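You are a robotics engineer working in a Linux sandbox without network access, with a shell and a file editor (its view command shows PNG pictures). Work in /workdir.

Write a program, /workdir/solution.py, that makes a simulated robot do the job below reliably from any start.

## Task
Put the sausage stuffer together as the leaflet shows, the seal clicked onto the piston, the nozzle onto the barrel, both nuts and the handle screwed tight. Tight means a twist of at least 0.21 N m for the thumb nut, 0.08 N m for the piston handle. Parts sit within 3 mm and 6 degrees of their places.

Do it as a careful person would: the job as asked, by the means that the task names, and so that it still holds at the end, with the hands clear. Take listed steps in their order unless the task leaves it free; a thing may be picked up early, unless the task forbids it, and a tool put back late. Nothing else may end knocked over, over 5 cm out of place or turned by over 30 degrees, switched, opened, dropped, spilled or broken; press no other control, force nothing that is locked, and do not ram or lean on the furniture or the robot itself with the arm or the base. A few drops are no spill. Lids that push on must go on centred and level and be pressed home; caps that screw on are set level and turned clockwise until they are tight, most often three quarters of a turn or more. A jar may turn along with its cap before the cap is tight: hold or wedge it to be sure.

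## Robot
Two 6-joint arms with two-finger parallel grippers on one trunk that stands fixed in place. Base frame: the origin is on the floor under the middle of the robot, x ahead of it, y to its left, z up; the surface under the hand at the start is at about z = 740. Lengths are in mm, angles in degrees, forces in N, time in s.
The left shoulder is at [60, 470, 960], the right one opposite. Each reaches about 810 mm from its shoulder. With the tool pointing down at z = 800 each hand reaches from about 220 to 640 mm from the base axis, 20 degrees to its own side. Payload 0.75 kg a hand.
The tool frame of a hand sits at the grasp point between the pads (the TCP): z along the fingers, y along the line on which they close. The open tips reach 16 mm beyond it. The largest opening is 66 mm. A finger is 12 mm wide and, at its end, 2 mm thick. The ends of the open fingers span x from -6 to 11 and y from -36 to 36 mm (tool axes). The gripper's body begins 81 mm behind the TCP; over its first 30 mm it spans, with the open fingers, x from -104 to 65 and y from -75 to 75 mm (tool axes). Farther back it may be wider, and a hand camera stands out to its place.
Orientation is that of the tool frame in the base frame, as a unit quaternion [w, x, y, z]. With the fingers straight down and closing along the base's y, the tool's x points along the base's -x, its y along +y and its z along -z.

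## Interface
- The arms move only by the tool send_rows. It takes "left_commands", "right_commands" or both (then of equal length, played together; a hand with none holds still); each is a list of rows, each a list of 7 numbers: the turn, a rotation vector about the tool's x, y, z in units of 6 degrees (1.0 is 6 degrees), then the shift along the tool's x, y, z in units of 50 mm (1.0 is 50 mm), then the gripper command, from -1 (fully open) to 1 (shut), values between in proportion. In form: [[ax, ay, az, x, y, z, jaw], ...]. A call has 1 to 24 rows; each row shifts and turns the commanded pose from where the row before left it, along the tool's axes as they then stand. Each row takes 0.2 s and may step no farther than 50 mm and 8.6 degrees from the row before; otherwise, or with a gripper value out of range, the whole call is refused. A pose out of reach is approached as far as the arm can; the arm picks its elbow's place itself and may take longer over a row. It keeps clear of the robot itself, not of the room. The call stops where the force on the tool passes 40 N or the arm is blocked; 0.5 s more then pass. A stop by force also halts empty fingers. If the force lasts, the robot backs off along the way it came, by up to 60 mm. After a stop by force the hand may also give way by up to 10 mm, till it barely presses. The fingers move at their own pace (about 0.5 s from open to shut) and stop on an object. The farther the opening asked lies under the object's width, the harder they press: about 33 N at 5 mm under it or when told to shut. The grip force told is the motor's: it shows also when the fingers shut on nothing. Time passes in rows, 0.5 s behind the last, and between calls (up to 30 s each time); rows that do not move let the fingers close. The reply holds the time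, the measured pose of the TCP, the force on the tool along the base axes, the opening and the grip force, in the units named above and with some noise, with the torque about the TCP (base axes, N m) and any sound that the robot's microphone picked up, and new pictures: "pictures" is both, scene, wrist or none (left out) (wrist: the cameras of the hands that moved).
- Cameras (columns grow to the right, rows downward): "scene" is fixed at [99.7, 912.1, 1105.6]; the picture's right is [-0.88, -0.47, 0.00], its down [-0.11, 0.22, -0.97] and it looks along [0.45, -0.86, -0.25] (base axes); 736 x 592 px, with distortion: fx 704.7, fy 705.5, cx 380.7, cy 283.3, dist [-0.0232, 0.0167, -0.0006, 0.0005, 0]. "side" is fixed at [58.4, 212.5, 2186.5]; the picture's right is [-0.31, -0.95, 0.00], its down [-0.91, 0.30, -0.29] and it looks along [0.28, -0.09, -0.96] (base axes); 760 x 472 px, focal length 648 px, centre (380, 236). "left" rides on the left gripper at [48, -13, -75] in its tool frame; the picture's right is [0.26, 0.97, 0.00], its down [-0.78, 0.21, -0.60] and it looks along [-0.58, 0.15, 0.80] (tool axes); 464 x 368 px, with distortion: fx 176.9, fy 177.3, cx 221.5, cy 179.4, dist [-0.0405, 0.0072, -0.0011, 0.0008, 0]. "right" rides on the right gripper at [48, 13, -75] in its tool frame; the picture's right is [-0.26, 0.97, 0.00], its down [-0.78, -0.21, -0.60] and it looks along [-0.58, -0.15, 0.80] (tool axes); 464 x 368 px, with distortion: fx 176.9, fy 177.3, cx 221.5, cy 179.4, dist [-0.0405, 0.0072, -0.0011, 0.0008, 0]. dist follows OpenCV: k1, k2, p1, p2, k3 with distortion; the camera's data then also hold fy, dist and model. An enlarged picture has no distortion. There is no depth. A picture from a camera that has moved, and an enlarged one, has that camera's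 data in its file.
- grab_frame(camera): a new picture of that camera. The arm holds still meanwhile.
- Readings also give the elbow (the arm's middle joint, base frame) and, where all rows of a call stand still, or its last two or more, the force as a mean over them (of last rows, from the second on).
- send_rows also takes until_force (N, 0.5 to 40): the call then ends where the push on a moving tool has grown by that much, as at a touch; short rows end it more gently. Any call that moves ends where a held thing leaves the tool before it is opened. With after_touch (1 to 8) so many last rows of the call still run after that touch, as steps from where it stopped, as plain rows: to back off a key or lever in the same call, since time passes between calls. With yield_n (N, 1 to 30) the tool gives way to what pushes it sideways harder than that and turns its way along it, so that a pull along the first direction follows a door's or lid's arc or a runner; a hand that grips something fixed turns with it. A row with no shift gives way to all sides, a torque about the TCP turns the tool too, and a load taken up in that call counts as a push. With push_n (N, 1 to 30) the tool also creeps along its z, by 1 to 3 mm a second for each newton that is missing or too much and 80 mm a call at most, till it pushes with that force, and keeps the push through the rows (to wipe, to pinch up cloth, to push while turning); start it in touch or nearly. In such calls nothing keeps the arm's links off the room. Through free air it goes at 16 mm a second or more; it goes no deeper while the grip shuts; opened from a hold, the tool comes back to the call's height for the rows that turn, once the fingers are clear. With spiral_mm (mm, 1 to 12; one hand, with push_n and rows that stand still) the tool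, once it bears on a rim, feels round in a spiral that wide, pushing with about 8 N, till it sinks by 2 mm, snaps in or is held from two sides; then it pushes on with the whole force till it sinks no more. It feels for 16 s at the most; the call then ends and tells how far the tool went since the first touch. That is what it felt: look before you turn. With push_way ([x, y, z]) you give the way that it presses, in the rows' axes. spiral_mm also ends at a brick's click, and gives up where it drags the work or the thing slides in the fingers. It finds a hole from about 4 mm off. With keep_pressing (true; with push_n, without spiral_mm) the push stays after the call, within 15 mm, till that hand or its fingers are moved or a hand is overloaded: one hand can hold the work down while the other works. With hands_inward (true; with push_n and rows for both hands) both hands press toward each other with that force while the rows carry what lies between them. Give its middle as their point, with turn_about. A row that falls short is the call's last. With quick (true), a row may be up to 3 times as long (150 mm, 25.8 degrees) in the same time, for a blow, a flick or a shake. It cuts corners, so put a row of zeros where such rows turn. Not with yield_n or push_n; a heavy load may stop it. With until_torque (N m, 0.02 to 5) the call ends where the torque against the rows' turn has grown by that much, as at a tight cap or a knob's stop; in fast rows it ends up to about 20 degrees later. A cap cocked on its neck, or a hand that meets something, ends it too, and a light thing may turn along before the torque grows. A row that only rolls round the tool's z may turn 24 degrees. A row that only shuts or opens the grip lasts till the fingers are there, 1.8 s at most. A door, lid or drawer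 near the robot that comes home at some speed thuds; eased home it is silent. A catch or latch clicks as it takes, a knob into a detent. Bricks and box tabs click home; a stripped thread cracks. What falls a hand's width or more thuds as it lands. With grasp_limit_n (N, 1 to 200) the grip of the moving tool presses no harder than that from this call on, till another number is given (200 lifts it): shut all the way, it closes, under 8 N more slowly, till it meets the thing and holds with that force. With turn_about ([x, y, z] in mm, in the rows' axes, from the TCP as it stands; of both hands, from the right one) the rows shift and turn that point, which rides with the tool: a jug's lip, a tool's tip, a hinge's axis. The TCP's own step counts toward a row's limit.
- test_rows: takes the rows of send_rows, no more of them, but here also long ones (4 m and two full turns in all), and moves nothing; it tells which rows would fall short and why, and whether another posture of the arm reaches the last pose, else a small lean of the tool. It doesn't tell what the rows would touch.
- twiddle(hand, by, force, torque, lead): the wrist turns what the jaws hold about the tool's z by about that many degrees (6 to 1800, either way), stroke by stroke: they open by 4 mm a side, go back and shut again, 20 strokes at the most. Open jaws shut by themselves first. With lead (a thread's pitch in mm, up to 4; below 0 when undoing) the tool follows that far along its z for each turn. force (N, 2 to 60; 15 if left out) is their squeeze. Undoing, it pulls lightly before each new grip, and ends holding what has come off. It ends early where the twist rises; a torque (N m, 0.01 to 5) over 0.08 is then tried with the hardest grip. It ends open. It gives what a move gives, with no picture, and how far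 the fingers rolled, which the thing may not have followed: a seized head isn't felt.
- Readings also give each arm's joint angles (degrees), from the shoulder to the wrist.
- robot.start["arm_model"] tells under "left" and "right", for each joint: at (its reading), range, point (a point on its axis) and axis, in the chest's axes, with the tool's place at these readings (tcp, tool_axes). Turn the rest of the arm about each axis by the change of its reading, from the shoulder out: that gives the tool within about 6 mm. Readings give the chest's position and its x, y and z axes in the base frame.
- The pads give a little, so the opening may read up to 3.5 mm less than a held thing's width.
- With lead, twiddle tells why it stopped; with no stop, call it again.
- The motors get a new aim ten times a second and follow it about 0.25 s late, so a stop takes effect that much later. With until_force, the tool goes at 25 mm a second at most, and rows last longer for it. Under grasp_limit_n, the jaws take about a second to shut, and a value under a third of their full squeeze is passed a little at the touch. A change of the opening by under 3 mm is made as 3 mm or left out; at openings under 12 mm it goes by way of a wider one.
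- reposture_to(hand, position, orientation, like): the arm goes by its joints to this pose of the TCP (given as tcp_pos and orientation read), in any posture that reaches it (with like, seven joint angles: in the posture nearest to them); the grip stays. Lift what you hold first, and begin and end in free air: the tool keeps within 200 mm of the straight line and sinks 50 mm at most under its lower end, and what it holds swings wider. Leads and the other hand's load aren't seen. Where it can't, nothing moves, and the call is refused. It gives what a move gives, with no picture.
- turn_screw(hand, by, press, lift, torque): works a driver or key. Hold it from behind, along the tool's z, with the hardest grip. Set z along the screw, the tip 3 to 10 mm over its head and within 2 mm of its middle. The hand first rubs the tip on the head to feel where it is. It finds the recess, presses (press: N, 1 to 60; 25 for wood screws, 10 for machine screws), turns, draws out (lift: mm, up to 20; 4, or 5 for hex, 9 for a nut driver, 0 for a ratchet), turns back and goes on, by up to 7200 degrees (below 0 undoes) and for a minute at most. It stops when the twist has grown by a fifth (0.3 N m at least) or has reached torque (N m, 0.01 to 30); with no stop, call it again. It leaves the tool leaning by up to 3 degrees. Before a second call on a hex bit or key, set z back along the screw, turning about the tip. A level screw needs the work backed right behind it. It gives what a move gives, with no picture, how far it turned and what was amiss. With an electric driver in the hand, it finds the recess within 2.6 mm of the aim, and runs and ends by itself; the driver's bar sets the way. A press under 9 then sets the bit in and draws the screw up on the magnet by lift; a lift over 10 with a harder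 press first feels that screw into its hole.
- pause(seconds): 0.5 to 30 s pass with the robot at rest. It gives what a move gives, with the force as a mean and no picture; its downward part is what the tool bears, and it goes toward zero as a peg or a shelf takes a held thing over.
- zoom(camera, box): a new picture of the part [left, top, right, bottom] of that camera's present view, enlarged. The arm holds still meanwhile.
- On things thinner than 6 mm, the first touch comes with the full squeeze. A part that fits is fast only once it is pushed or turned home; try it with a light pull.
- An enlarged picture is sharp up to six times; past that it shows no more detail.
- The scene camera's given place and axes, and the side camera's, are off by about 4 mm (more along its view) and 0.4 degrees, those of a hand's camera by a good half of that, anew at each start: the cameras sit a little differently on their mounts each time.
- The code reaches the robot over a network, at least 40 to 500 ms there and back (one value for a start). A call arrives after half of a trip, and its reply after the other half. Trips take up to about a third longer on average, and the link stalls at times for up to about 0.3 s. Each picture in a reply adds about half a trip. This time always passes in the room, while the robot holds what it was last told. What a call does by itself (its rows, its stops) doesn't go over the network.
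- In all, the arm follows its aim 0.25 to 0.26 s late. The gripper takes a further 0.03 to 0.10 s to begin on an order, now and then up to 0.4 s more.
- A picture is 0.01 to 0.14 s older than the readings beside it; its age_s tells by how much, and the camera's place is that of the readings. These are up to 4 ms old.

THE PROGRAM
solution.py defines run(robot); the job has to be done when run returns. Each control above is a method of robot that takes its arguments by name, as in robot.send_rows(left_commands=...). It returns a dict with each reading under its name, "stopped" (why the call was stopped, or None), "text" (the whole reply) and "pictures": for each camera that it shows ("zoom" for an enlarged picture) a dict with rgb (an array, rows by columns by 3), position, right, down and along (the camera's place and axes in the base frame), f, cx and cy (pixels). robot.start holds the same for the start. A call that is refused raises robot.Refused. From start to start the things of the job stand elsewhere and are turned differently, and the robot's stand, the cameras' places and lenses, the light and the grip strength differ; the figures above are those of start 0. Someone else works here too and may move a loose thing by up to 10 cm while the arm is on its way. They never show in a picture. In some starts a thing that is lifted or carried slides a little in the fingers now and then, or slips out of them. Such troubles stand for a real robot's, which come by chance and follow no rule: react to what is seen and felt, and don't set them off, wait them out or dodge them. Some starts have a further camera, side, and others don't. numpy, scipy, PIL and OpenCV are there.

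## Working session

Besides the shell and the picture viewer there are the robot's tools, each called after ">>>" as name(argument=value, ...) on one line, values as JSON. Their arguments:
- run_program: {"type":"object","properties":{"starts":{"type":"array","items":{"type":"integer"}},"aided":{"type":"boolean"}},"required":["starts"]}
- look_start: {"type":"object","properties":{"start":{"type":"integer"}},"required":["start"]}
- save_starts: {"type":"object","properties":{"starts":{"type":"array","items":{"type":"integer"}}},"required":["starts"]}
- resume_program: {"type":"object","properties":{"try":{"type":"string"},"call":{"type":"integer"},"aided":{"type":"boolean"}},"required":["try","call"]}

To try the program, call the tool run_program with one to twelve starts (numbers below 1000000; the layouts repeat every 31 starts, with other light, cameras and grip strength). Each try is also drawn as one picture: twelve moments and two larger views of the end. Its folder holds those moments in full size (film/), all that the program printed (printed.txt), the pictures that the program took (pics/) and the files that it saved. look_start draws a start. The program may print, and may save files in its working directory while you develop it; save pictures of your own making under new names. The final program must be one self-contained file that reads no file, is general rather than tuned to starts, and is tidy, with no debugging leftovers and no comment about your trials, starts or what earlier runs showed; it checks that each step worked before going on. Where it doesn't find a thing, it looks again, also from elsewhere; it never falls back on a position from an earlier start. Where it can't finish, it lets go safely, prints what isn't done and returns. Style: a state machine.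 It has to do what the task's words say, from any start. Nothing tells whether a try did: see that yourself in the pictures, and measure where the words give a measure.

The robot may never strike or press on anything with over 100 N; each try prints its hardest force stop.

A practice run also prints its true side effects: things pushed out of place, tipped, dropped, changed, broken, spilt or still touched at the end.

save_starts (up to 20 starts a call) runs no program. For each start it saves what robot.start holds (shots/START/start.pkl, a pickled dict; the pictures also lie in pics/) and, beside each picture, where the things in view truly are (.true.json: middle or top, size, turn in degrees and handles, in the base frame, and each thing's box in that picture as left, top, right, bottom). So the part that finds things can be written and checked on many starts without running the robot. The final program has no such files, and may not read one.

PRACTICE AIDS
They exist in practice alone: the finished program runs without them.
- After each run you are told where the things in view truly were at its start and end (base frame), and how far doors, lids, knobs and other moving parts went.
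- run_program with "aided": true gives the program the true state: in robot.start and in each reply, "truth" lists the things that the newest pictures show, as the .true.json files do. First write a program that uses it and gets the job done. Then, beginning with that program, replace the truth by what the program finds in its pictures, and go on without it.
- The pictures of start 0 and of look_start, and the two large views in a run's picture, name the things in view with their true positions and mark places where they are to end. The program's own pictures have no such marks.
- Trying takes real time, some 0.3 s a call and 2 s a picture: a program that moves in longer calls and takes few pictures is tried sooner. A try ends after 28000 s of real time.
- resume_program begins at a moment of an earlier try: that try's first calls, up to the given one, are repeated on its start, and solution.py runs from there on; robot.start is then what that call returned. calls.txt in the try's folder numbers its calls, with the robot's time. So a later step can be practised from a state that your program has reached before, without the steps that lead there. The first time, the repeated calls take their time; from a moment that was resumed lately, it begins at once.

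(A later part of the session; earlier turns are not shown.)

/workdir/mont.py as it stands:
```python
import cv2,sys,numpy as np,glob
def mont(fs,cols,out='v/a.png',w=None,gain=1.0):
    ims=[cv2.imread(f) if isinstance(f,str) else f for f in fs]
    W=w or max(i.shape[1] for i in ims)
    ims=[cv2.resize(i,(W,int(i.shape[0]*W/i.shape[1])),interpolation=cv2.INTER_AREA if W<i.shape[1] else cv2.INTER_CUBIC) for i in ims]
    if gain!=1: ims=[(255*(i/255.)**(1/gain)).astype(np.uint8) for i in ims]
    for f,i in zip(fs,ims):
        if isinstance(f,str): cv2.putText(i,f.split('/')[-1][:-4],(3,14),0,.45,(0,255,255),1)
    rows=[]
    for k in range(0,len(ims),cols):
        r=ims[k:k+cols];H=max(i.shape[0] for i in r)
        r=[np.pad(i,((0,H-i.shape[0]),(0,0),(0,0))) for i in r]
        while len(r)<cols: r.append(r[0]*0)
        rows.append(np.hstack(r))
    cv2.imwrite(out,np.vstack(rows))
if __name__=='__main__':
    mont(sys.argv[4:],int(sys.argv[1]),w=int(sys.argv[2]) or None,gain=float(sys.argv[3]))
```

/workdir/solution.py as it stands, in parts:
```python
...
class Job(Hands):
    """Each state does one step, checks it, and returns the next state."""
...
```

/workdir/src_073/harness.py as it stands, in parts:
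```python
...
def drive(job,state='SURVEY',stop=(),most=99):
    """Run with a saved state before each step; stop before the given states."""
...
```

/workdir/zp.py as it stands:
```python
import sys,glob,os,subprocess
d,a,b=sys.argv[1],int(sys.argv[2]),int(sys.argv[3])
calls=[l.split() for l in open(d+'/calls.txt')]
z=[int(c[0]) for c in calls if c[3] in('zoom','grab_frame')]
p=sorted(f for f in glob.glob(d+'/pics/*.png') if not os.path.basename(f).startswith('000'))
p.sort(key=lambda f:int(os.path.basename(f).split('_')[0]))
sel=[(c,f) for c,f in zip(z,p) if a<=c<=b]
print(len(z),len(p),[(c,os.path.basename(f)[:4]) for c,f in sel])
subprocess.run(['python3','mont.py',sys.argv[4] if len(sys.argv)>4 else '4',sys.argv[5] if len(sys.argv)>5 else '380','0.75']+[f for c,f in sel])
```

View /workdir/v/a.png

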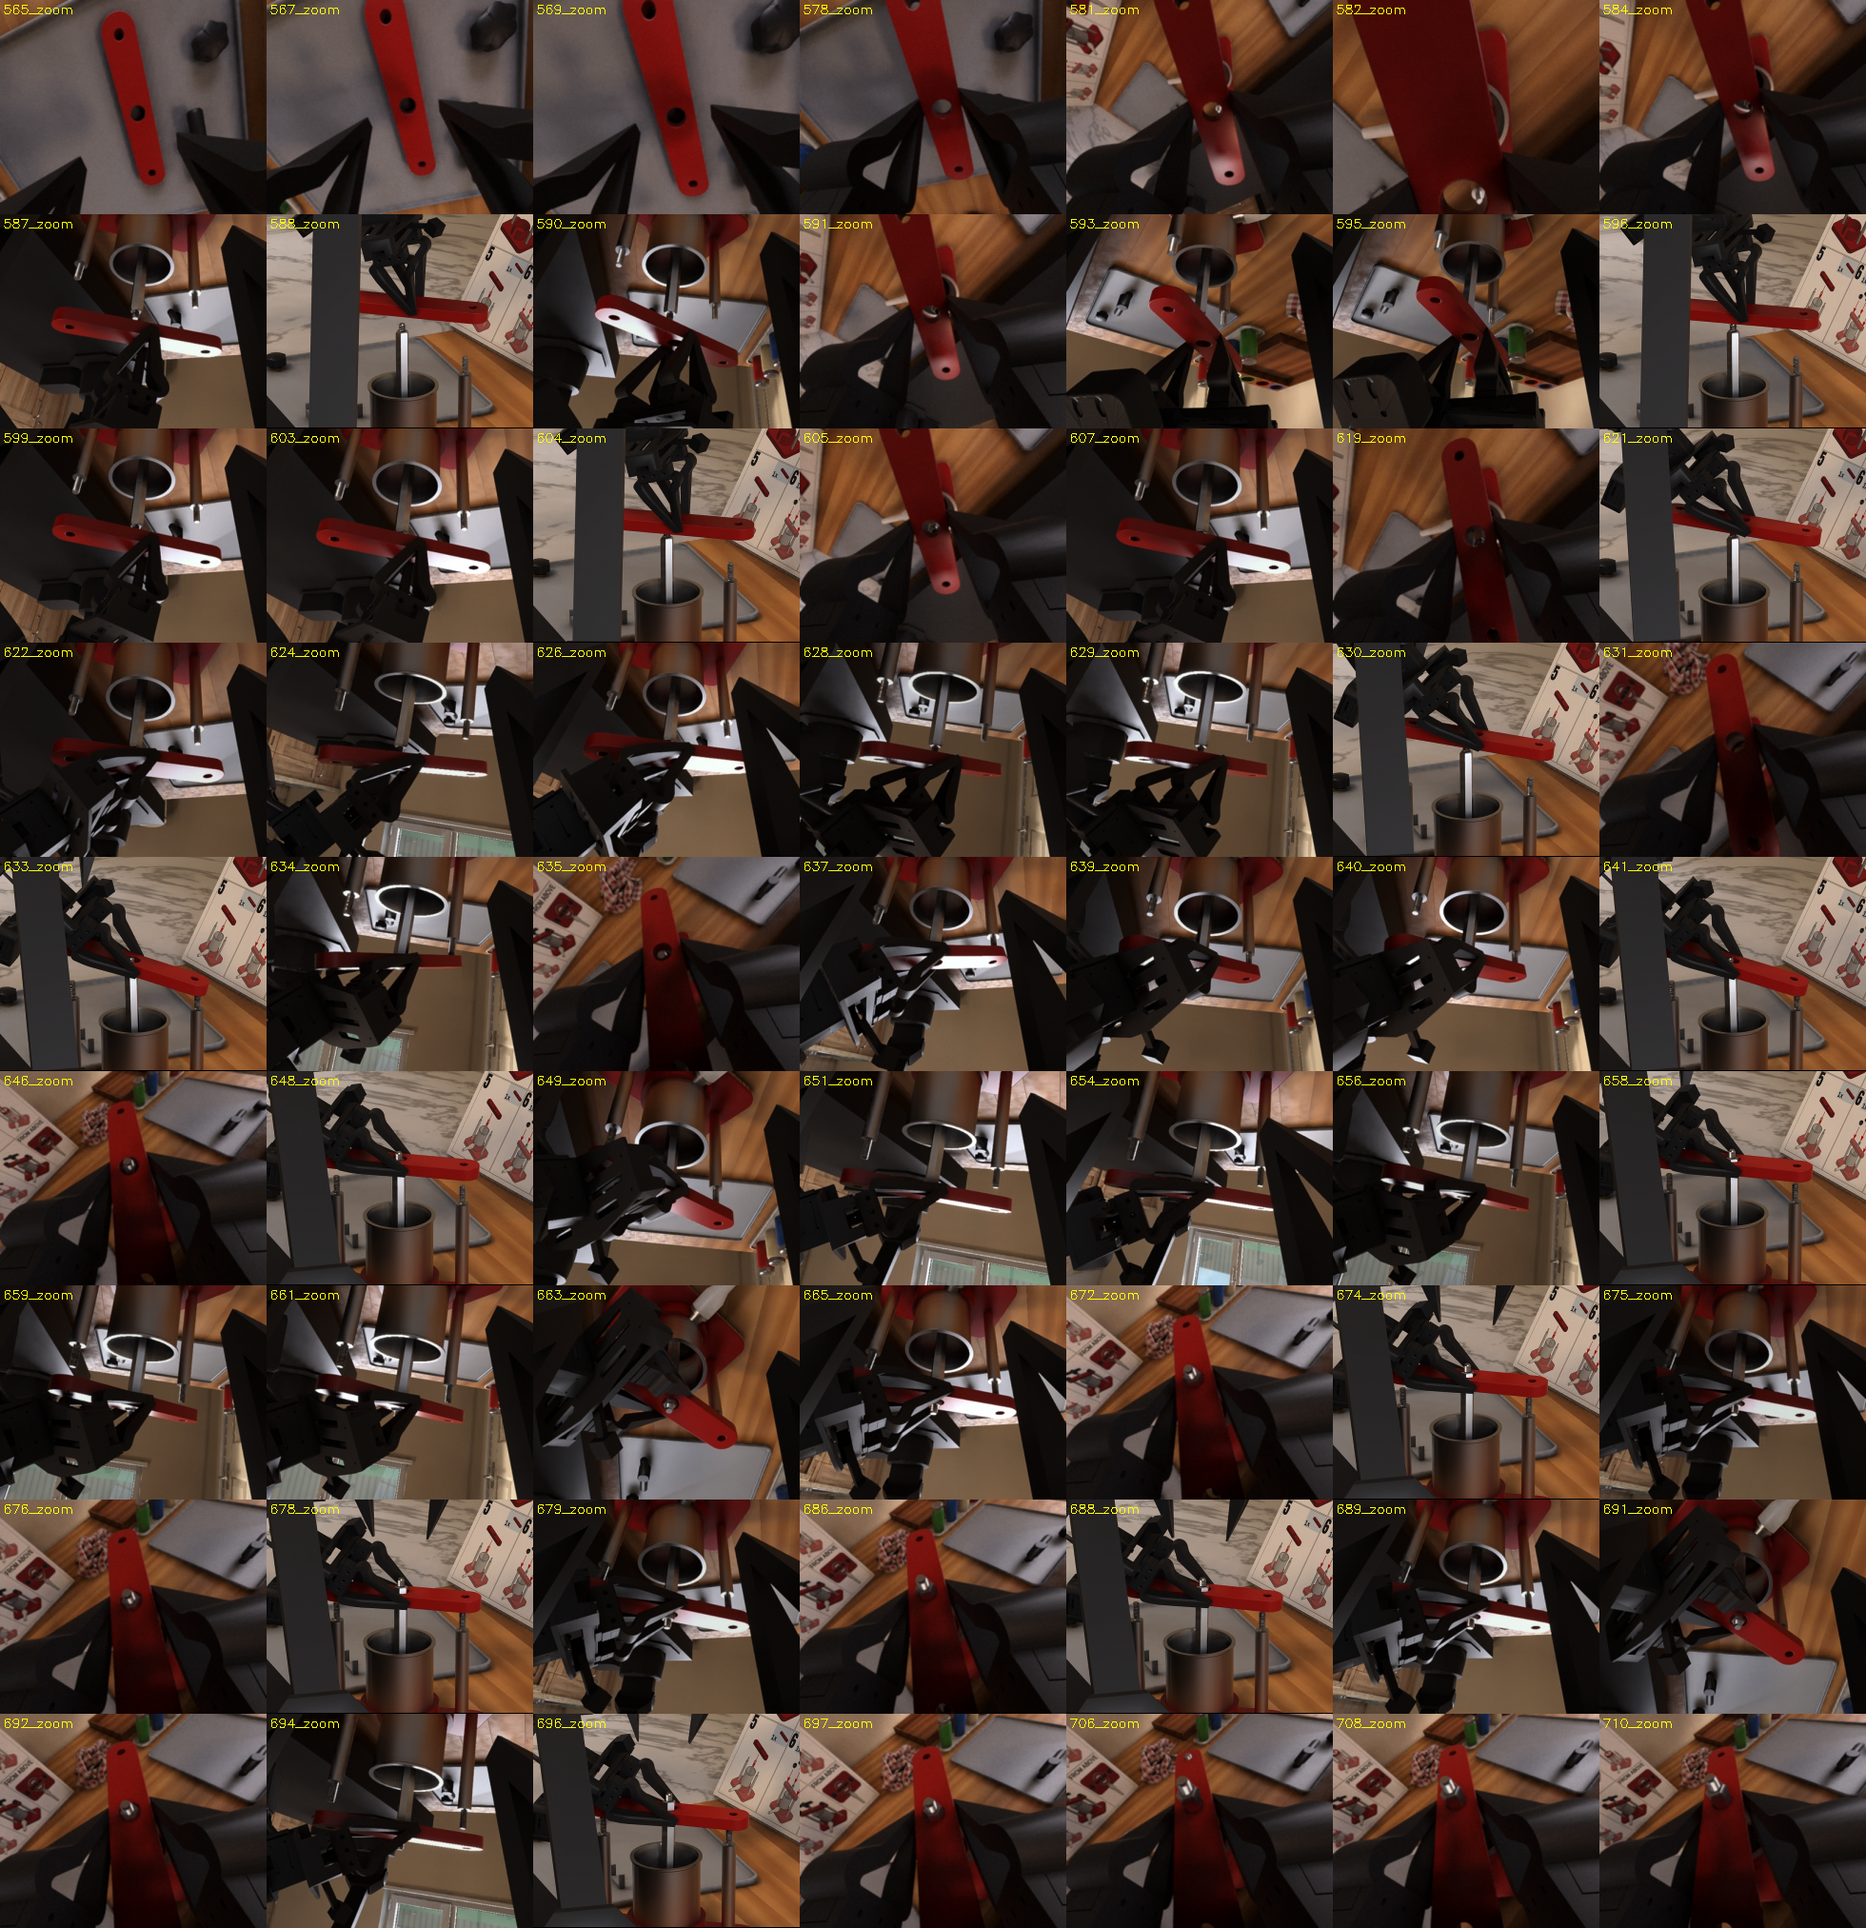

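View /workdir/runs/073_start3034/film.png

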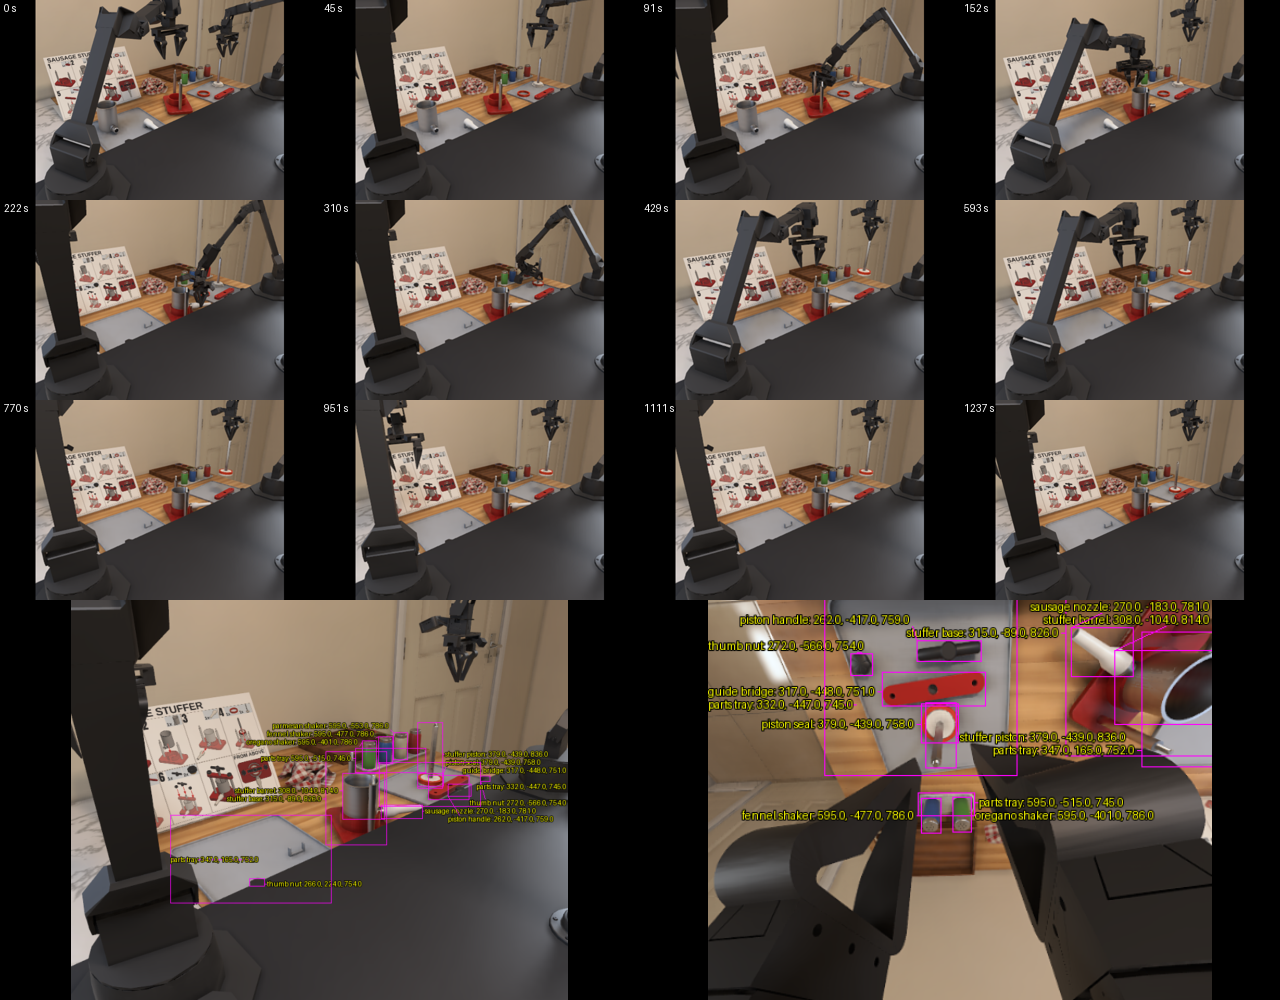

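```bash
cd /workdir; awk '$2>380 && $2<700 {printf "%s:%s:%s ", $1,$2,substr($4,1,1)}' runs/073_start3034/calls.txt | fold -w 200
```

```text
250:380.9:s 251:381.9:s 252:387.0:s 253:388.0:s 254:388.1:z 255:392.3:s 256:392.4:z 257:392.7:z 258:392.9:z 259:398.8:s 260:399.8:s 261:399.9:z 262:400.1:z 263:400.5:z 264:400.8:z 265:401.2:z 266:405.
9:z 267:406.6:z 268:407.1:z 269:407.6:z 270:408.1:z 271:413.7:z 272:414.4:z 273:414.9:z 274:415.5:z 275:416.1:z 276:421.7:z 277:422.5:z 278:423.0:z 279:423.5:z 280:428.0:s 281:428.1:z 282:429.1:z 283:
429.9:z 284:430.6:z 285:431.0:z 286:435.3:s 287:435.4:z 288:436.2:z 289:437.2:z 290:437.8:z 291:438.3:z 292:443.4:s 293:443.4:z 294:444.2:z 295:444.6:z 296:445.3:z 297:446.1:z 298:450.9:s 299:451.0:z 
300:451.4:z 301:455.4:s 302:455.5:z 303:456.4:z 304:457.3:z 305:457.9:z 306:458.6:z 307:464.9:s 308:465.7:s 309:465.8:z 310:466.1:z 311:466.7:z 312:467.1:z 313:467.5:z 314:467.9:z 315:468.5:z 316:469.
8:z 317:470.8:z 318:472.0:z 319:472.5:z 320:473.6:z 321:474.7:z 322:475.7:z 323:476.7:z 324:477.2:z 325:478.4:z 326:479.6:z 327:484.4:s 328:484.5:z 329:486.3:z 330:487.1:z 331:487.7:z 332:488.3:z 333:
493.1:s 334:493.2:z 335:494.8:z 336:495.6:z 337:496.5:z 338:497.3:z 339:502.6:s 340:502.6:z 341:504.1:z 342:504.7:z 343:505.6:z 344:506.1:z 345:511.1:s 346:511.2:z 347:512.6:z 348:513.3:z 349:514.1:z 
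350:515.0:z 351:515.7:z 352:517.0:z 353:518.0:z 354:519.0:z 355:520.1:z 356:521.2:z 357:522.6:z 358:523.6:z 359:524.5:z 360:525.8:z 361:532.4:s 362:532.5:z 363:533.6:z 364:534.4:z 365:535.2:z 366:536.
1:z 367:540.9:s 368:541.0:z 369:542.6:z 370:543.3:z 371:544.1:z 372:545.0:z 373:545.6:z 374:546.8:z 375:547.6:z 376:548.5:z 377:549.5:z 378:550.5:z 379:551.7:z 380:552.6:z 381:553.6:z 382:554.4:z 383:
556.5:s 384:557.7:s 385:561.6:s 386:562.4:s 387:562.5:z 388:566.7:s 389:566.8:z 390:567.0:z 391:567.3:z 392:573.2:s 393:574.2:s 394:574.3:z 395:574.5:z 396:574.8:z 397:575.2:z 398:576.3:z 399:577.4:z 
400:578.4:z 401:579.4:z 402:579.9:z 403:580.9:z 404:582.0:z 405:583.1:z 406:584.0:z 407:584.5:z 408:585.6:z 409:586.7:z 410:587.9:z 411:592.9:s 412:593.0:z 413:594.7:z 414:595.5:z 415:596.2:z 416:596.
8:z 417:601.6:s 418:601.7:z 419:603.2:z 420:603.9:z 421:604.9:z 422:605.7:z 423:610.4:s 424:610.5:z 425:611.9:z 426:612.6:z 427:613.3:z 428:614.1:z 429:618.7:s 430:618.8:z 431:619.1:z 432:623.8:s 433:
623.9:z 434:625.1:z 435:625.9:z 436:626.8:z 437:627.5:z 438:628.3:z 439:629.8:z 440:630.9:z 441:631.9:z 442:633.1:z 443:634.3:z 444:635.6:z 445:636.5:z 446:637.5:z 447:638.7:z 448:645.4:s 449:645.5:z 
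450:646.8:z 451:647.6:z 452:648.5:z 453:649.4:z 454:654.4:s 455:654.5:z 456:656.2:z 457:657.0:z 458:657.9:z 459:658.4:z 460:659.1:z 461:660.4:z 462:661.3:z 463:662.2:z 464:663.2:z 465:664.3:z 466:665.
6:z 467:666.5:z 468:667.6:z 469:668.6:z 470:670.8:s 471:672.0:s 472:675.8:s 473:676.6:s 474:676.7:z 475:681.0:s 476:681.1:z 477:681.4:z 478:681.6:z 479:687.5:s 480:688.5:s 481:688.6:z 482:688.9:z 483:
689.1:z 484:689.6:z 485:690.7:z 486:691.8:z 487:693.0:z 488:693.9:z 489:694.4:z 490:695.5:z 491:696.6:z 492:697.8:z 493:698.8:z 494:699.3:z 
```

```bash
cd /workdir; awk '$2>335 && $2<382 {printf "%s:%s:%s ", $1,$2,substr($4,1,1)}' runs/073_start3034/calls.txt | fold -w 200; python3 zp.py runs/073_start3034 228 266 6 320
```

```text
224:337.4:s 225:340.6:s 226:340.7:z 227:342.8:s 228:342.9:z 229:344.5:s 230:344.6:z 231:346.6:s 232:347.8:s 233:348.6:s 234:350.5:s 235:350.6:z 236:350.9:z 237:356.4:s 238:356.5:z 239:356.8:z 240:362.
4:s 241:364.8:s 242:364.9:z 243:365.2:z 244:365.7:z 245:366.0:z 246:369.4:s 247:371.3:s 248:373.1:s 249:375.4:s 250:380.9:s 251:381.9:s 643 643 [(228, '261_'), (230, '264_'), (235, '269_'), (236, '270_'), (238, '272_'), (239, '273_'), (242, '277_'), (243, '278_'), (244, '279_'), (245, '280_'), (254, '290_'), (256, '292_'), (257, '293_'), (258, '294_'), (261, '297_'), (262, '298_'), (263, '299_'), (264, '300_'), (265, '301_'), (266, '302_')]
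```

View /workdir/v/a.png

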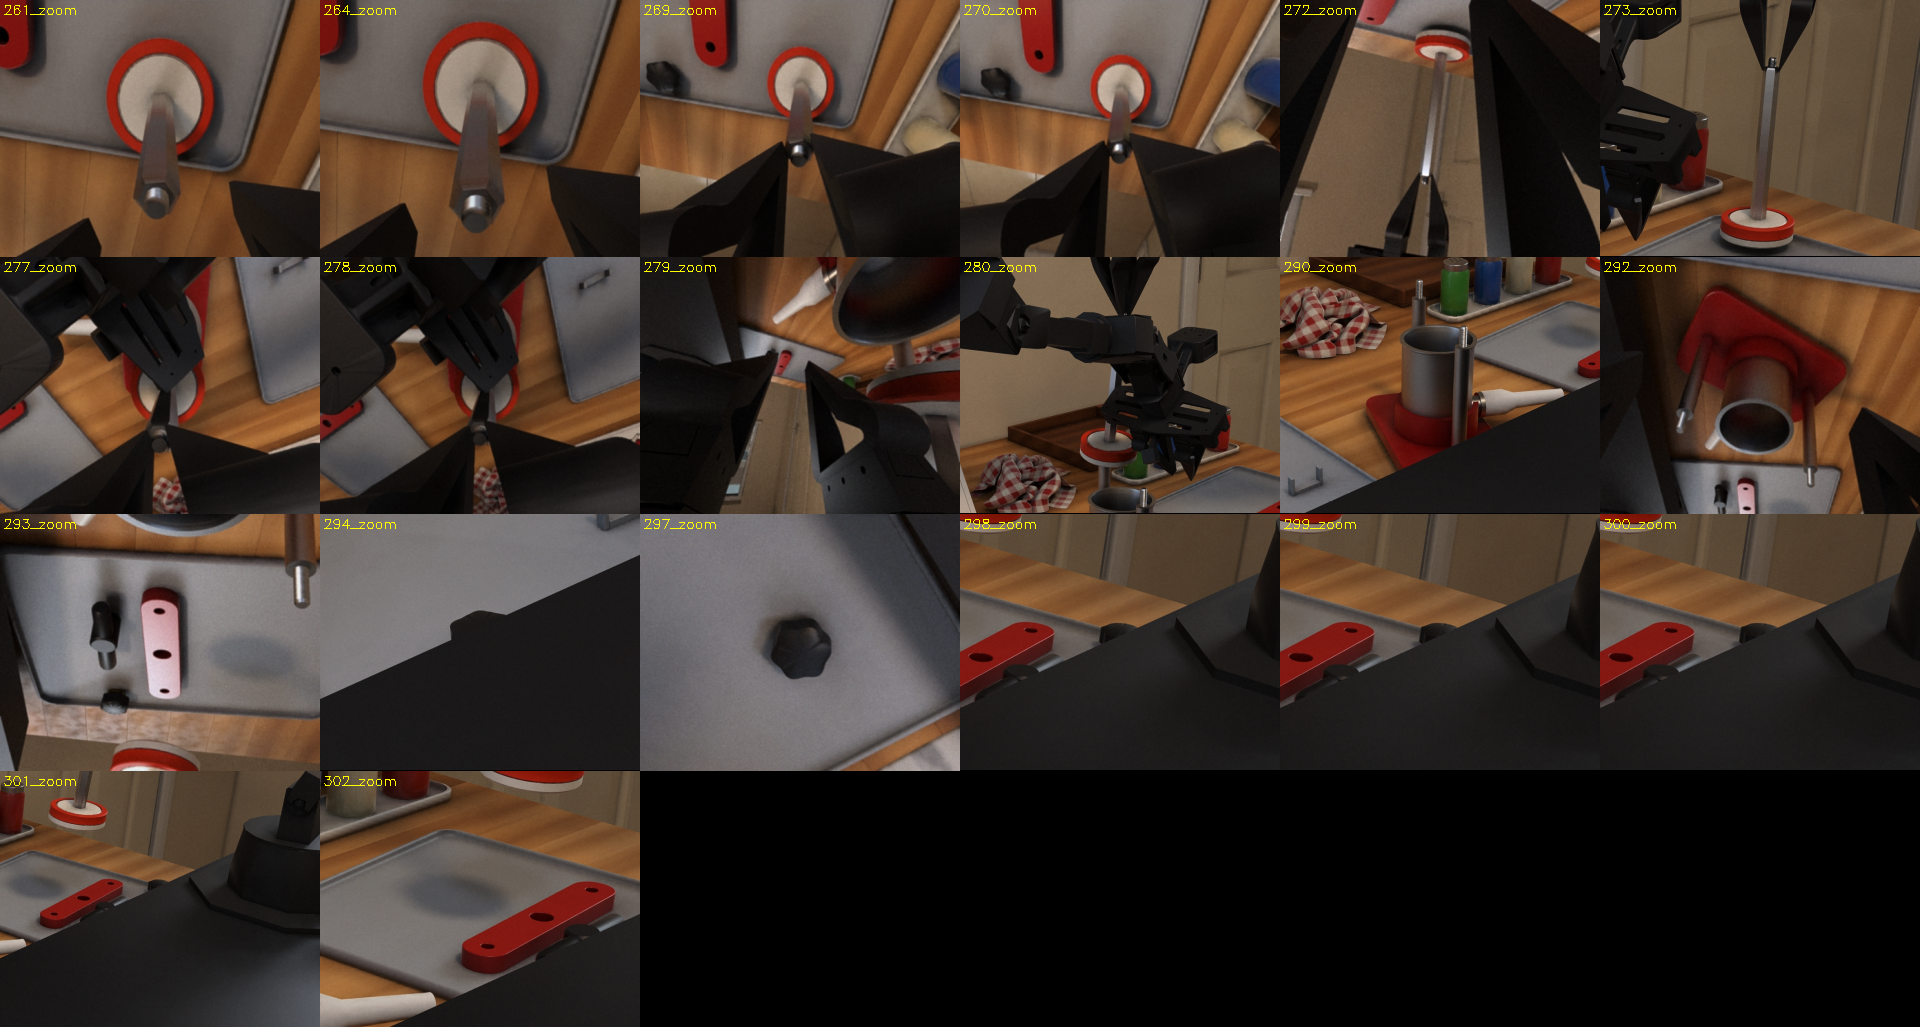

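View /workdir/runs/073_start3030/film.png

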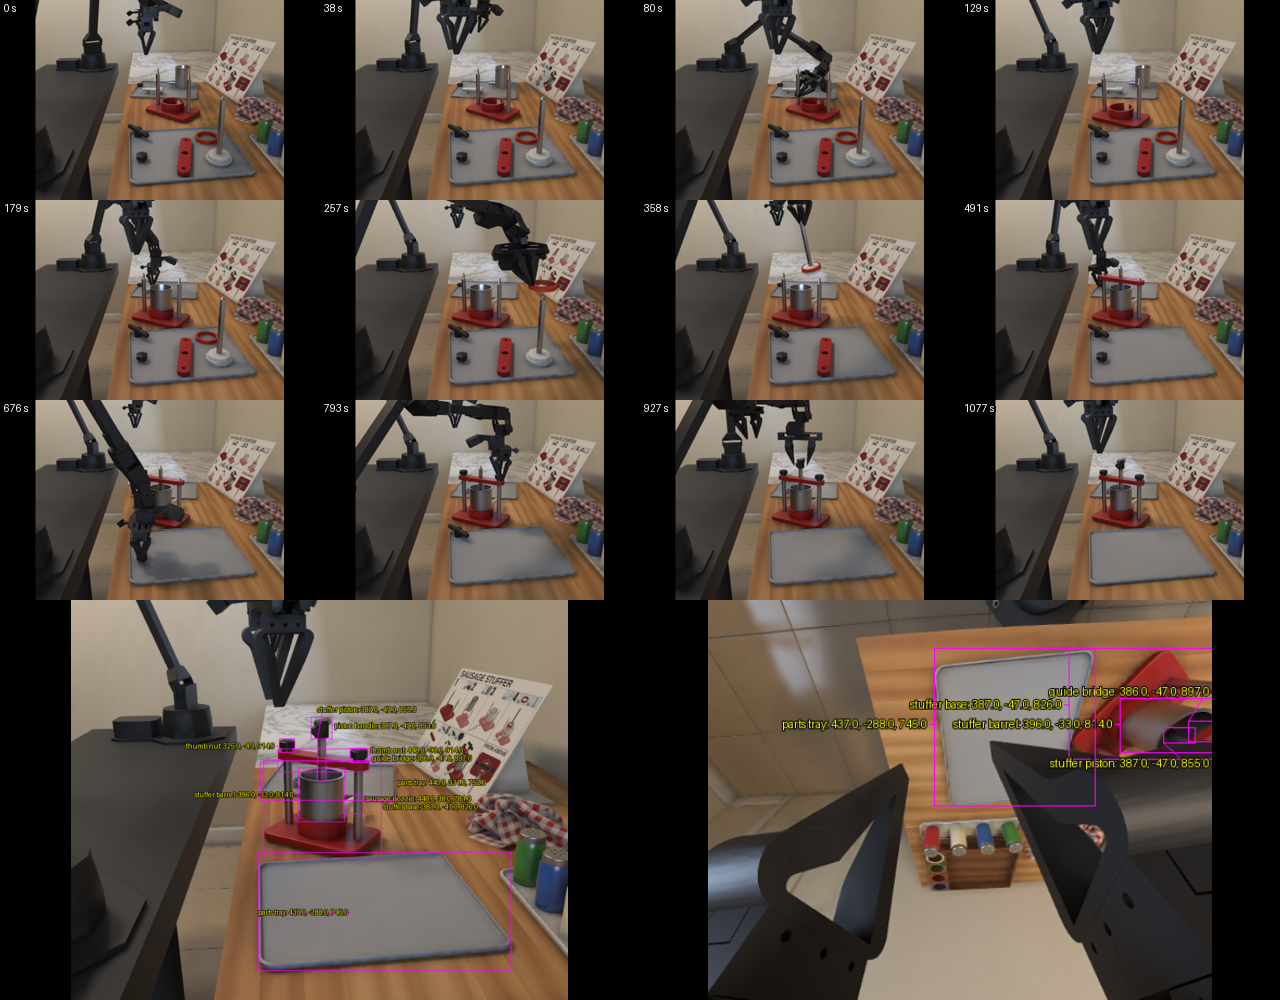

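```bash
cd /workdir; awk '$2>300 && $2<480 {printf "%s:%s:%s ", $1,$2,substr($4,1,1)}' runs/073_start3030/calls.txt | fold -w 200; echo; cat src/route.py src/room.py
```

```text
208:300.7:s 209:302.7:s 210:303.0:z 211:303.2:z 212:308.9:s 213:311.0:s 214:311.1:z 215:312.9:s 216:312.9:z 217:314.5:s 218:314.5:z 219:316.6:s 220:317.6:s 221:318.6:s 222:319.8:s 223:320.7:s 224:321.
7:s 225:322.8:s 226:323.8:s 227:324.8:s 228:325.5:s 229:327.3:s 230:327.4:z 231:327.7:z 232:328.0:z 233:333.1:s 234:333.1:z 235:337.6:s 236:338.9:s 237:340.1:s 238:344.1:s 239:345.4:s 240:347.1:s 241:
349.1:s 242:355.1:s 243:357.6:s 244:359.4:s 245:360.4:s 246:365.8:s 247:365.9:z 248:366.2:z 249:366.5:z 250:366.6:z 251:367.0:z 252:372.5:s 253:372.5:z 254:377.7:s 255:377.8:z 256:378.1:z 257:380.4:s 
258:380.5:z 259:381.6:s 260:381.8:z 261:382.0:z 262:383.1:s 263:383.2:z 264:384.3:s 265:385.3:s 266:386.2:s 267:387.2:s 268:388.2:s 269:389.2:s 270:390.2:s 271:391.5:s 272:391.6:z 273:397.7:s 274:397.
8:z 275:399.1:s 276:400.1:s 277:402.1:s 278:402.5:z 279:402.8:z 280:408.4:s 281:409.8:s 282:413.2:s 283:413.3:z 284:415.3:s 285:415.4:z 286:416.9:s 287:416.9:z 288:418.8:s 289:419.8:s 290:420.7:s 291:
421.5:s 292:423.3:s 293:423.4:z 294:429.0:s 295:430.1:s 296:430.2:z 297:430.4:z 298:432.2:s 299:432.3:z 300:433.4:s 301:433.6:z 302:439.3:s 303:441.7:s 304:441.8:z 305:442.9:s 306:443.1:z 307:444.2:s 
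308:445.2:s 309:446.2:s 310:447.2:s 311:448.3:s 312:448.4:z 313:449.6:s 314:449.8:z 315:450.9:s 316:452.3:s 317:452.3:z 318:453.4:s 319:453.7:z 320:454.1:z 321:455.3:s 322:455.5:z 323:455.9:z 324:456.
9:s 325:457.9:s 326:459.3:s 327:459.4:z 328:461.4:s 329:461.4:z 330:462.7:s 331:463.7:s 332:466.1:s 333:466.5:z 334:466.7:z 335:472.1:s 336:477.5:s 337:478.5:s 338:478.6:z 
from room import *

# ------------------------------------------------------ postures and routes

WORKING_LOW = np.array([-75, -75, 27, -120, 16, -158])
WORKING_HIGH = np.array([125, 66, 160, 120, 118, 158])


def strain(q):
    """A cost that grows as postures near the limits within which the arm works well, and is endless beyond."""
    _, _, elbow, roll, pitch, spin = np.moveaxis(q, -1, 0)
    over = np.array([(50 - elbow) / 12, (elbow - 135) / 20, (abs(roll) - 60) / 40, (40 - pitch) / 14,
                     (pitch - 100) / 10, (abs(spin) - 70) / 60])
    return np.where(((q > WORKING_LOW) & (q < WORKING_HIGH)).all(-1), (np.maximum(over, 0) ** 2).sum(0), np.inf)


def lifted(hand, q, rise):
    """The posture with the tool that much higher, drawn in towards the shoulder as far as needed."""
    T = forward(hand, q)
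    inward = heading(bearing(shoulder(hand) - T[:3, 3]))
    for back in range(0, 260, 20):
        high = inverse(hand, frame(rise * UP + back * inward) @ T, q)
        if high is not None and high[2] > min(q[2], 35) - 1:
            return high if high[4] < JOINT_HIGH[4] - 4 and abs(high - q)[3:].max() < 120 else None
    return None


def between(hand, a, b):
    """Postures from a to b, some 25 mm apart, with the tool's tilt changing evenly."""
    A, B = forward(hand, a), forward(hand, b)
    count = int(max(abs(b - a) / [3, 3, 4, 6, 6, 7])) + 1
    path = []
    for s in np.arange(1, count + 1) / count:
        q = a + s * (b - a)
        T = forward(hand, q)
        up = T[:3, :3] @ ((1 - s) * A[2, :3] + s * B[2, :3])
        level = inverse(hand, about(apply(T, (0, 0, -WRIST_TO_TCP)), swing(up, UP)) @ T, q)
        path.append((q, level))
    steps = np.diff([a] + [q if level is None else level for q, level in path], axis=0)
    even = abs(steps).max() < 14 and all(level is not None and 12 < level[4] < 122 and abs(level).max() < 170
                                         for _, level in path)
    return [level if even else q for q, level in path]


def route(room, start, goal, opening, load=()):
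    """A joint path that keeps clear of everything, or None."""
    hand, known = room.hand, {}

    def clearance(q):
        key = tuple(q.round(2))
        if key not in known:
            known[key] = room.clearance(q, opening, load)
        return known[key]

    def free(path):
        """Near a tight start or goal less room will do."""
        for q in sorted(path, key=lambda q: hash(q[1])):
            T = forward(hand, q)
            if clearance(q) < min(margin, *[spare - 2.5 + max(0.15 * (gap(T, end)[0] - alongside), -1)
                                            for end, spare in ends]):
                return False
        return True

    def paced(path):
        """The path with shorter steps where it is tight."""
        return [a + (b - a) * share for a, b in zip([start, *path], path)
                for share in ((0.5, 1) if min(clearance(a), clearance(b)) < 15 else (1,))]

    ends = [(forward(hand, q), clearance(q)) for q in (start, goal)]
    for margin, alongside, patience in ((28, 0, 25), (12, 0, 90), (10, 100, 90)):
        firsts, lasts = [(0, start)], [(0, goal)]
        for rise in (40, 90, 150, 220, 300):
            for found, q in ((firsts, start), (lasts, goal)):
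                high = lifted(hand, q, rise)
                if high is not None and free(between(hand, q, high)):
                    found.append((rise, high))
        options = [(up + down, [a, b]) for up, a in firsts for down, b in lasts]
        for share in (0.5, 0.0, 1.0):
            for fold in (85, 105):
                via = start + share * (goal - start)
                via[1:5] = 65 - fold, fold, 0, 100
                options += [(cost + 600, [a, via, b]) for cost, (a, b) in options[:len(firsts) * len(lasts)]]
        for _, vias in sorted(options, key=lambda option: option[0])[:patience]:
            stops = [start, *vias, goal]
            legs = [between(hand, a, b) for a, b in zip(stops, stops[1:]) if a is not b]
            if all(free(leg) for leg in legs):
                return paced([q for leg in legs for q in leg])
    return None


def viewpoints(hand, target, ranges, slants):
    """Tool frames from which the hand's camera sees a point; `slants` pairs its elevation with the tool's lean."""
    home, found = bearing(shoulder(hand) - target), []
    for distance in ranges:
        for side in home + np.arange(-100, 101, 25):
            for height, lean in slants:
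                T = tool_frame((0, 0, 0), side - 10 * SIDE[hand], lean)
                eye = apply(frame(target) @ rz(side) @ ry(-height), (distance, 0, 0))
                found.append(frame(eye - (T @ CAMERA_MOUNT[hand])[:3, 3]) @ T)
    found = np.array(found)
    return found[(strain(inverses(hand, found)) < 3) & (found[:, 0, 3] > 170)]
from world import *

# --------------------------------------------------------------- clearance


def prism(hx, hy, r, z0, z1, T=np.eye(4), wall=1e6):
    """A solid for distance tests: a rounded rectangle, hollow if `wall` is given, from z0 to z1."""
    return T @ shift(z=(z0 + z1) / 2), (hx, hy, r, wall, (z1 - z0) / 2)


def cylinder(r, z0, z1, T=np.eye(4), wall=1e6):
    return prism(r, r, r, z0, z1, T, wall)


def box(x0, x1, y0, y1, z0, z1):
    return prism((x1 - x0) / 2, (y1 - y0) / 2, 0, z0, z1, shift((x0 + x1) / 2, (y0 + y1) / 2))


def limb(a, b, r):
    return cylinder(r, -r / 2, np.linalg.norm(b - a) + r / 2, frame(a, swing(UP, b - a)))


SOLIDS = {
    "base": [prism(62.5, 100, 19.5, 0, PLATE), cylinder(47.2, PLATE, CUP_TOP, wall=6.4),
             *[cylinder(radius, 0, top, shift(y=y))
               for y in (POST_Y, -POST_Y) for radius, top in ((8, POST_SHOULDER), (4, STUD_TOP))]],
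    "barrel": [cylinder(40.5, 0, BARREL_TOP, wall=2.6), cylinder(12.5, 40, SPIGOT_X, shift(z=OUTLET_Z) @ ry(90))],
    "nozzle": [cylinder(15, 0, 30, ry(90)), cylinder(9, 30, 100, ry(90))],
    "piston": [cylinder(r, 0, top) for r, top in ((36, FLANGE), (29, HUB_TOP), (7.8, ROD_TOP), (4, PISTON_TOP))],
    "seal": [cylinder(36.5, 0, 12, wall=7.2)],
    "bridge": [prism(17, 93, 16.5, 0, BRIDGE_THICKNESS)],
    "nut": [cylinder(15.5, 0, 19)],
    "handle": [cylinder(13, 0, 30), cylinder(8.5, -50, 50, shift(z=20) @ ry(90))],
    "tray": [prism(160, 140, 20, 0, 10, wall=5)],
}
# The two rests on the left tray that the nozzle lies on at first, in the nozzle's frame, and that frame in the tray's.
CRADLE, CRADLED = [box(9, 17, -19.5, 19.5, -20, 1), box(70, 78, -12.5, 12.5, -20, 1)], shift(8, 75, 24)
ROBOT = [box(-400, 180, -630, 630, 0, 830), *[cylinder(80, -130, 40, frame(shoulder(hand))) for hand in SIDE]]
TRAYS = ("left tray", "right tray")
BERTH = {"arm": 15, "robot": 6, "clutter": 5}


def gripper_body(hand):
    y = -12.6 * SIDE[hand]
    return [box(-23, 23, -76, 76, -101, -76), box(-29, 29, -45, 45, -101, -97), box(-38, 25, -22, 22, -145, -101),
            box(25, 65, y - 12, y + 12, -100, -76), box(-72, -38, -22, 22, -140, -112),
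            prism(23.5, 24, 0, -14, 14, shift(-88, 0, -121) @ ry(27))]


def skin(solids, spacing):
    """Points on the surface of solids."""
    points = []
    for T, (hx, hy, r, _, hz) in solids:
        corners = oblong(hx, hy, r, int(r * 1.6 / spacing) + 2)
        sides = zip(corners, np.roll(corners, -1, 0))
        ring = np.concatenate([np.linspace(a, b, int(np.ceil(np.linalg.norm(b - a) / spacing - 1e-6)), endpoint=False)
                               for a, b in sides])
        levels = np.linspace(-hz, hz, int(2 * hz / spacing) + 2)
        points += [apply(T, np.c_[ring, np.full(len(ring), z)]) for z in levels]
    return np.concatenate(points)


def finger_points():
    z = np.r_[16, 12, 7, np.arange(0, -72, -8.0)]
    x0, x1, y0, y1 = (np.interp(z, FINGER[:, 0], FINGER[:, k]) for k in (1, 2, 3, 4))
    x0, x1 = np.minimum(x0, TIP_X - 8), np.maximum(x1, TIP_X + 8)
    return np.concatenate([np.c_[x0 + s * (x1 - x0), y, z] for s in (0, 0.33, 0.67, 1) for y in (y0, y1)])


FINGER_POINTS = finger_points()
BODY_POINTS = {hand: skin(gripper_body(hand), 12) for hand in SIDE}
PART_POINTS = {kind: skin(solids, 12) for kind, solids in SOLIDS.items()}


def floor_height(world, points):
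    """The height of what a loose part would rest on at each point."""
    height = np.full(len(points), TABLE)
    for name, half, rise in [(tray, (157, 137), TRAY_FLOOR - TABLE) for tray in TRAYS] + [("base", (62, 100), PLATE)]:
        if name in world.parts:
            height[(abs(apply(inv(world.pose(name)), points)[:, :2]) < half).all(1)] = TABLE + rise
    return height


def work_area(world):
    """Least and greatest x and y of the part of the table that the trays show to be there."""
    corners = np.concatenate([apply(world.pose(tray), PART_POINTS["tray"])[:, :2] for tray in TRAYS])
    return corners.min(0), corners.max(0)


def cradle_pose(world):
    """Where the cradle is. While the nozzle lies in it, that tells it better than the tray does."""
    T = world.pose("left tray") @ CRADLED
    if world.footing("nozzle") == "nozzle":
        nozzle = world.pose("nozzle")
        if gap(nozzle, T)[0] < 40 and nozzle[2, 3] > T[2, 3] - 3 and abs(wrap(yaw_of(nozzle) - yaw_of(T))) < 12:
            return shift(*nozzle[:2, 3], T[2, 3]) @ rz(yaw_of(nozzle))
    return T


def thing_solids(world):
    found = [("table", *box(-400, 1500, -1500, 1500, 0, TABLE))] + [("robot", *solid) for solid in ROBOT]
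    for name in world.parts:
        T = world.pose(name)
        found += [(name, T @ local, size) for local, size in SOLIDS[kind_of(name)]]
        if name in TRAYS:
            found.append(("table", *prism(160, 140, 20, 0, TRAY_FLOOR - TABLE, T)))
        if name == "left tray":
            found += [("cradle", cradle_pose(world) @ local, size) for local, size in CRADLE]
    if all(tray in world.parts for tray in TRAYS):
        back = max(world.pose(name)[0, 3] + (170 if name in TRAYS else 130)
                   for name in (*TRAYS, "base") if name in world.parts)
        found.append(("clutter", *prism(300, 1500, 0, -100, 300, shift(back, 0, TABLE) @ ry(15) @ shift(300))))
    return found


def arm_solids(world, hand):
    T, points, half = world.pose(hand), chain(hand, world.joints[hand])[1], world.openings[hand] / 2
    solids = gripper_body(hand) + [box(-28, 28, -half - 28, half + 28, -76, -25),
                                   box(-18, 16, -half - 20, half + 20, -25, 16)]
    if world.screwing == hand:
        solids += [cylinder(110, -150, -76), cylinder(half + 32, -76, -25)]
    limbs = [limb(a, b, 45) for a, b in zip(points[1:4], [*points[2:4], apply(T, (0, 0, -150))])]
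    return [("arm", T @ local, size) for local, size in solids] + [("arm", *solid) for solid in limbs]


class Room:
    """What one arm has to keep clear of, as the world model stands."""

    def __init__(self, world, hand, things=True, other_arm=True, table_weight=1.0):
        self.world, self.hand = world, hand
        found = (thing_solids(world) if things else []) + (arm_solids(world, OTHER[hand]) if other_arm else [])
        self.names = np.array([name for name, _, _ in found])
        self.back = np.array([inv(T)[:3] for _, T, _ in found], np.float32)
        self.sizes = np.array([size for _, _, size in found], np.float32)
        self.berth = np.array([BERTH.get(name, 0) for name in self.names], np.float32)
        self.weight = np.where(self.names == "table", table_weight, 1.0)

    def distances(self, points, which=slice(None)):
        X = self.back[which] @ np.r_[points.T, [np.ones(len(points))]].astype(np.float32)
        hx, hy, r, wall, hz = self.sizes[which].T[:, :, None]
        a, b = abs(X[:, 0]) - hx + r, abs(X[:, 1]) - hy + r
        flat = np.hypot(np.maximum(a, 0), np.maximum(b, 0)) + np.minimum(np.maximum(a, b), 0) - r
        flat, up = np.maximum(flat, -flat - wall), abs(X[:, 2]) - hz
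        inside = np.minimum(np.maximum(flat, up), 0)
        return np.hypot(np.maximum(flat, 0), np.maximum(up, 0)) + inside - self.berth[which, None]

    def nearest(self, points, ignore=(), within=40):
        """The least distance from the points to any solid."""
        middle = (points.min(0) + points.max(0)) / 2
        near = self.distances(middle[None])[:, 0] < np.linalg.norm(points - middle, axis=1).max() + within
        for name in ignore:
            near &= self.names != name
        return float((self.distances(points, near).min(1) * self.weight[near]).min(initial=within))

    def gaps(self, points, ignore=()):
        """The distance from each point to the nearest solid."""
        return self.distances(points, ~np.isin(self.names, ignore)).min(0, initial=1000)

    def finger_room(self, T, opening, ignore=()):
        finger = FINGER_POINTS + [0, opening / 2, 0]
        return self.nearest(apply(T, np.r_[finger, finger * [1, -1, 1]]), ignore)

    def clearance(self, q, opening, load=(), mating=(), T=None, enough=-np.inf):
        """Room to spare for the arm at q; no more is tested once it is under `enough`. `load` lists the
        carried parts with their poses in the hand. They may touch the things `mating`."""
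        T = self.world.tool(self.hand, q) if T is None else T
        carried = [name for name, _ in load]
        least = self.finger_room(T, opening, carried)
        if least > enough:
            least = min(least, self.nearest(apply(T, BODY_POINTS[self.hand]), carried) - 2)
        for name, local in load:
            if least > enough:
                least = min(least, self.nearest(apply(T @ local, PART_POINTS[kind_of(name)]), [*carried, *mating]))
        if least > enough:
            joints = chain(self.hand, q)[1]
            arm = np.r_[np.linspace(joints[2], joints[3], 9), np.linspace(joints[3], apply(T, (0, 0, -150)), 3)]
            least = min(least, self.nearest(arm, carried, 80) - 40)
        return least
```

```bash
cd /workdir; cat > hsol.py <<'EOT'
import sys; sys.path.insert(0,'/workdir/src')
from harness import *
def run(robot):
    job=Job(robot); drive(job,stop=('NUT',),most=7)
EOT
cp hsol.py solution.py
```

```text
(no output)
```

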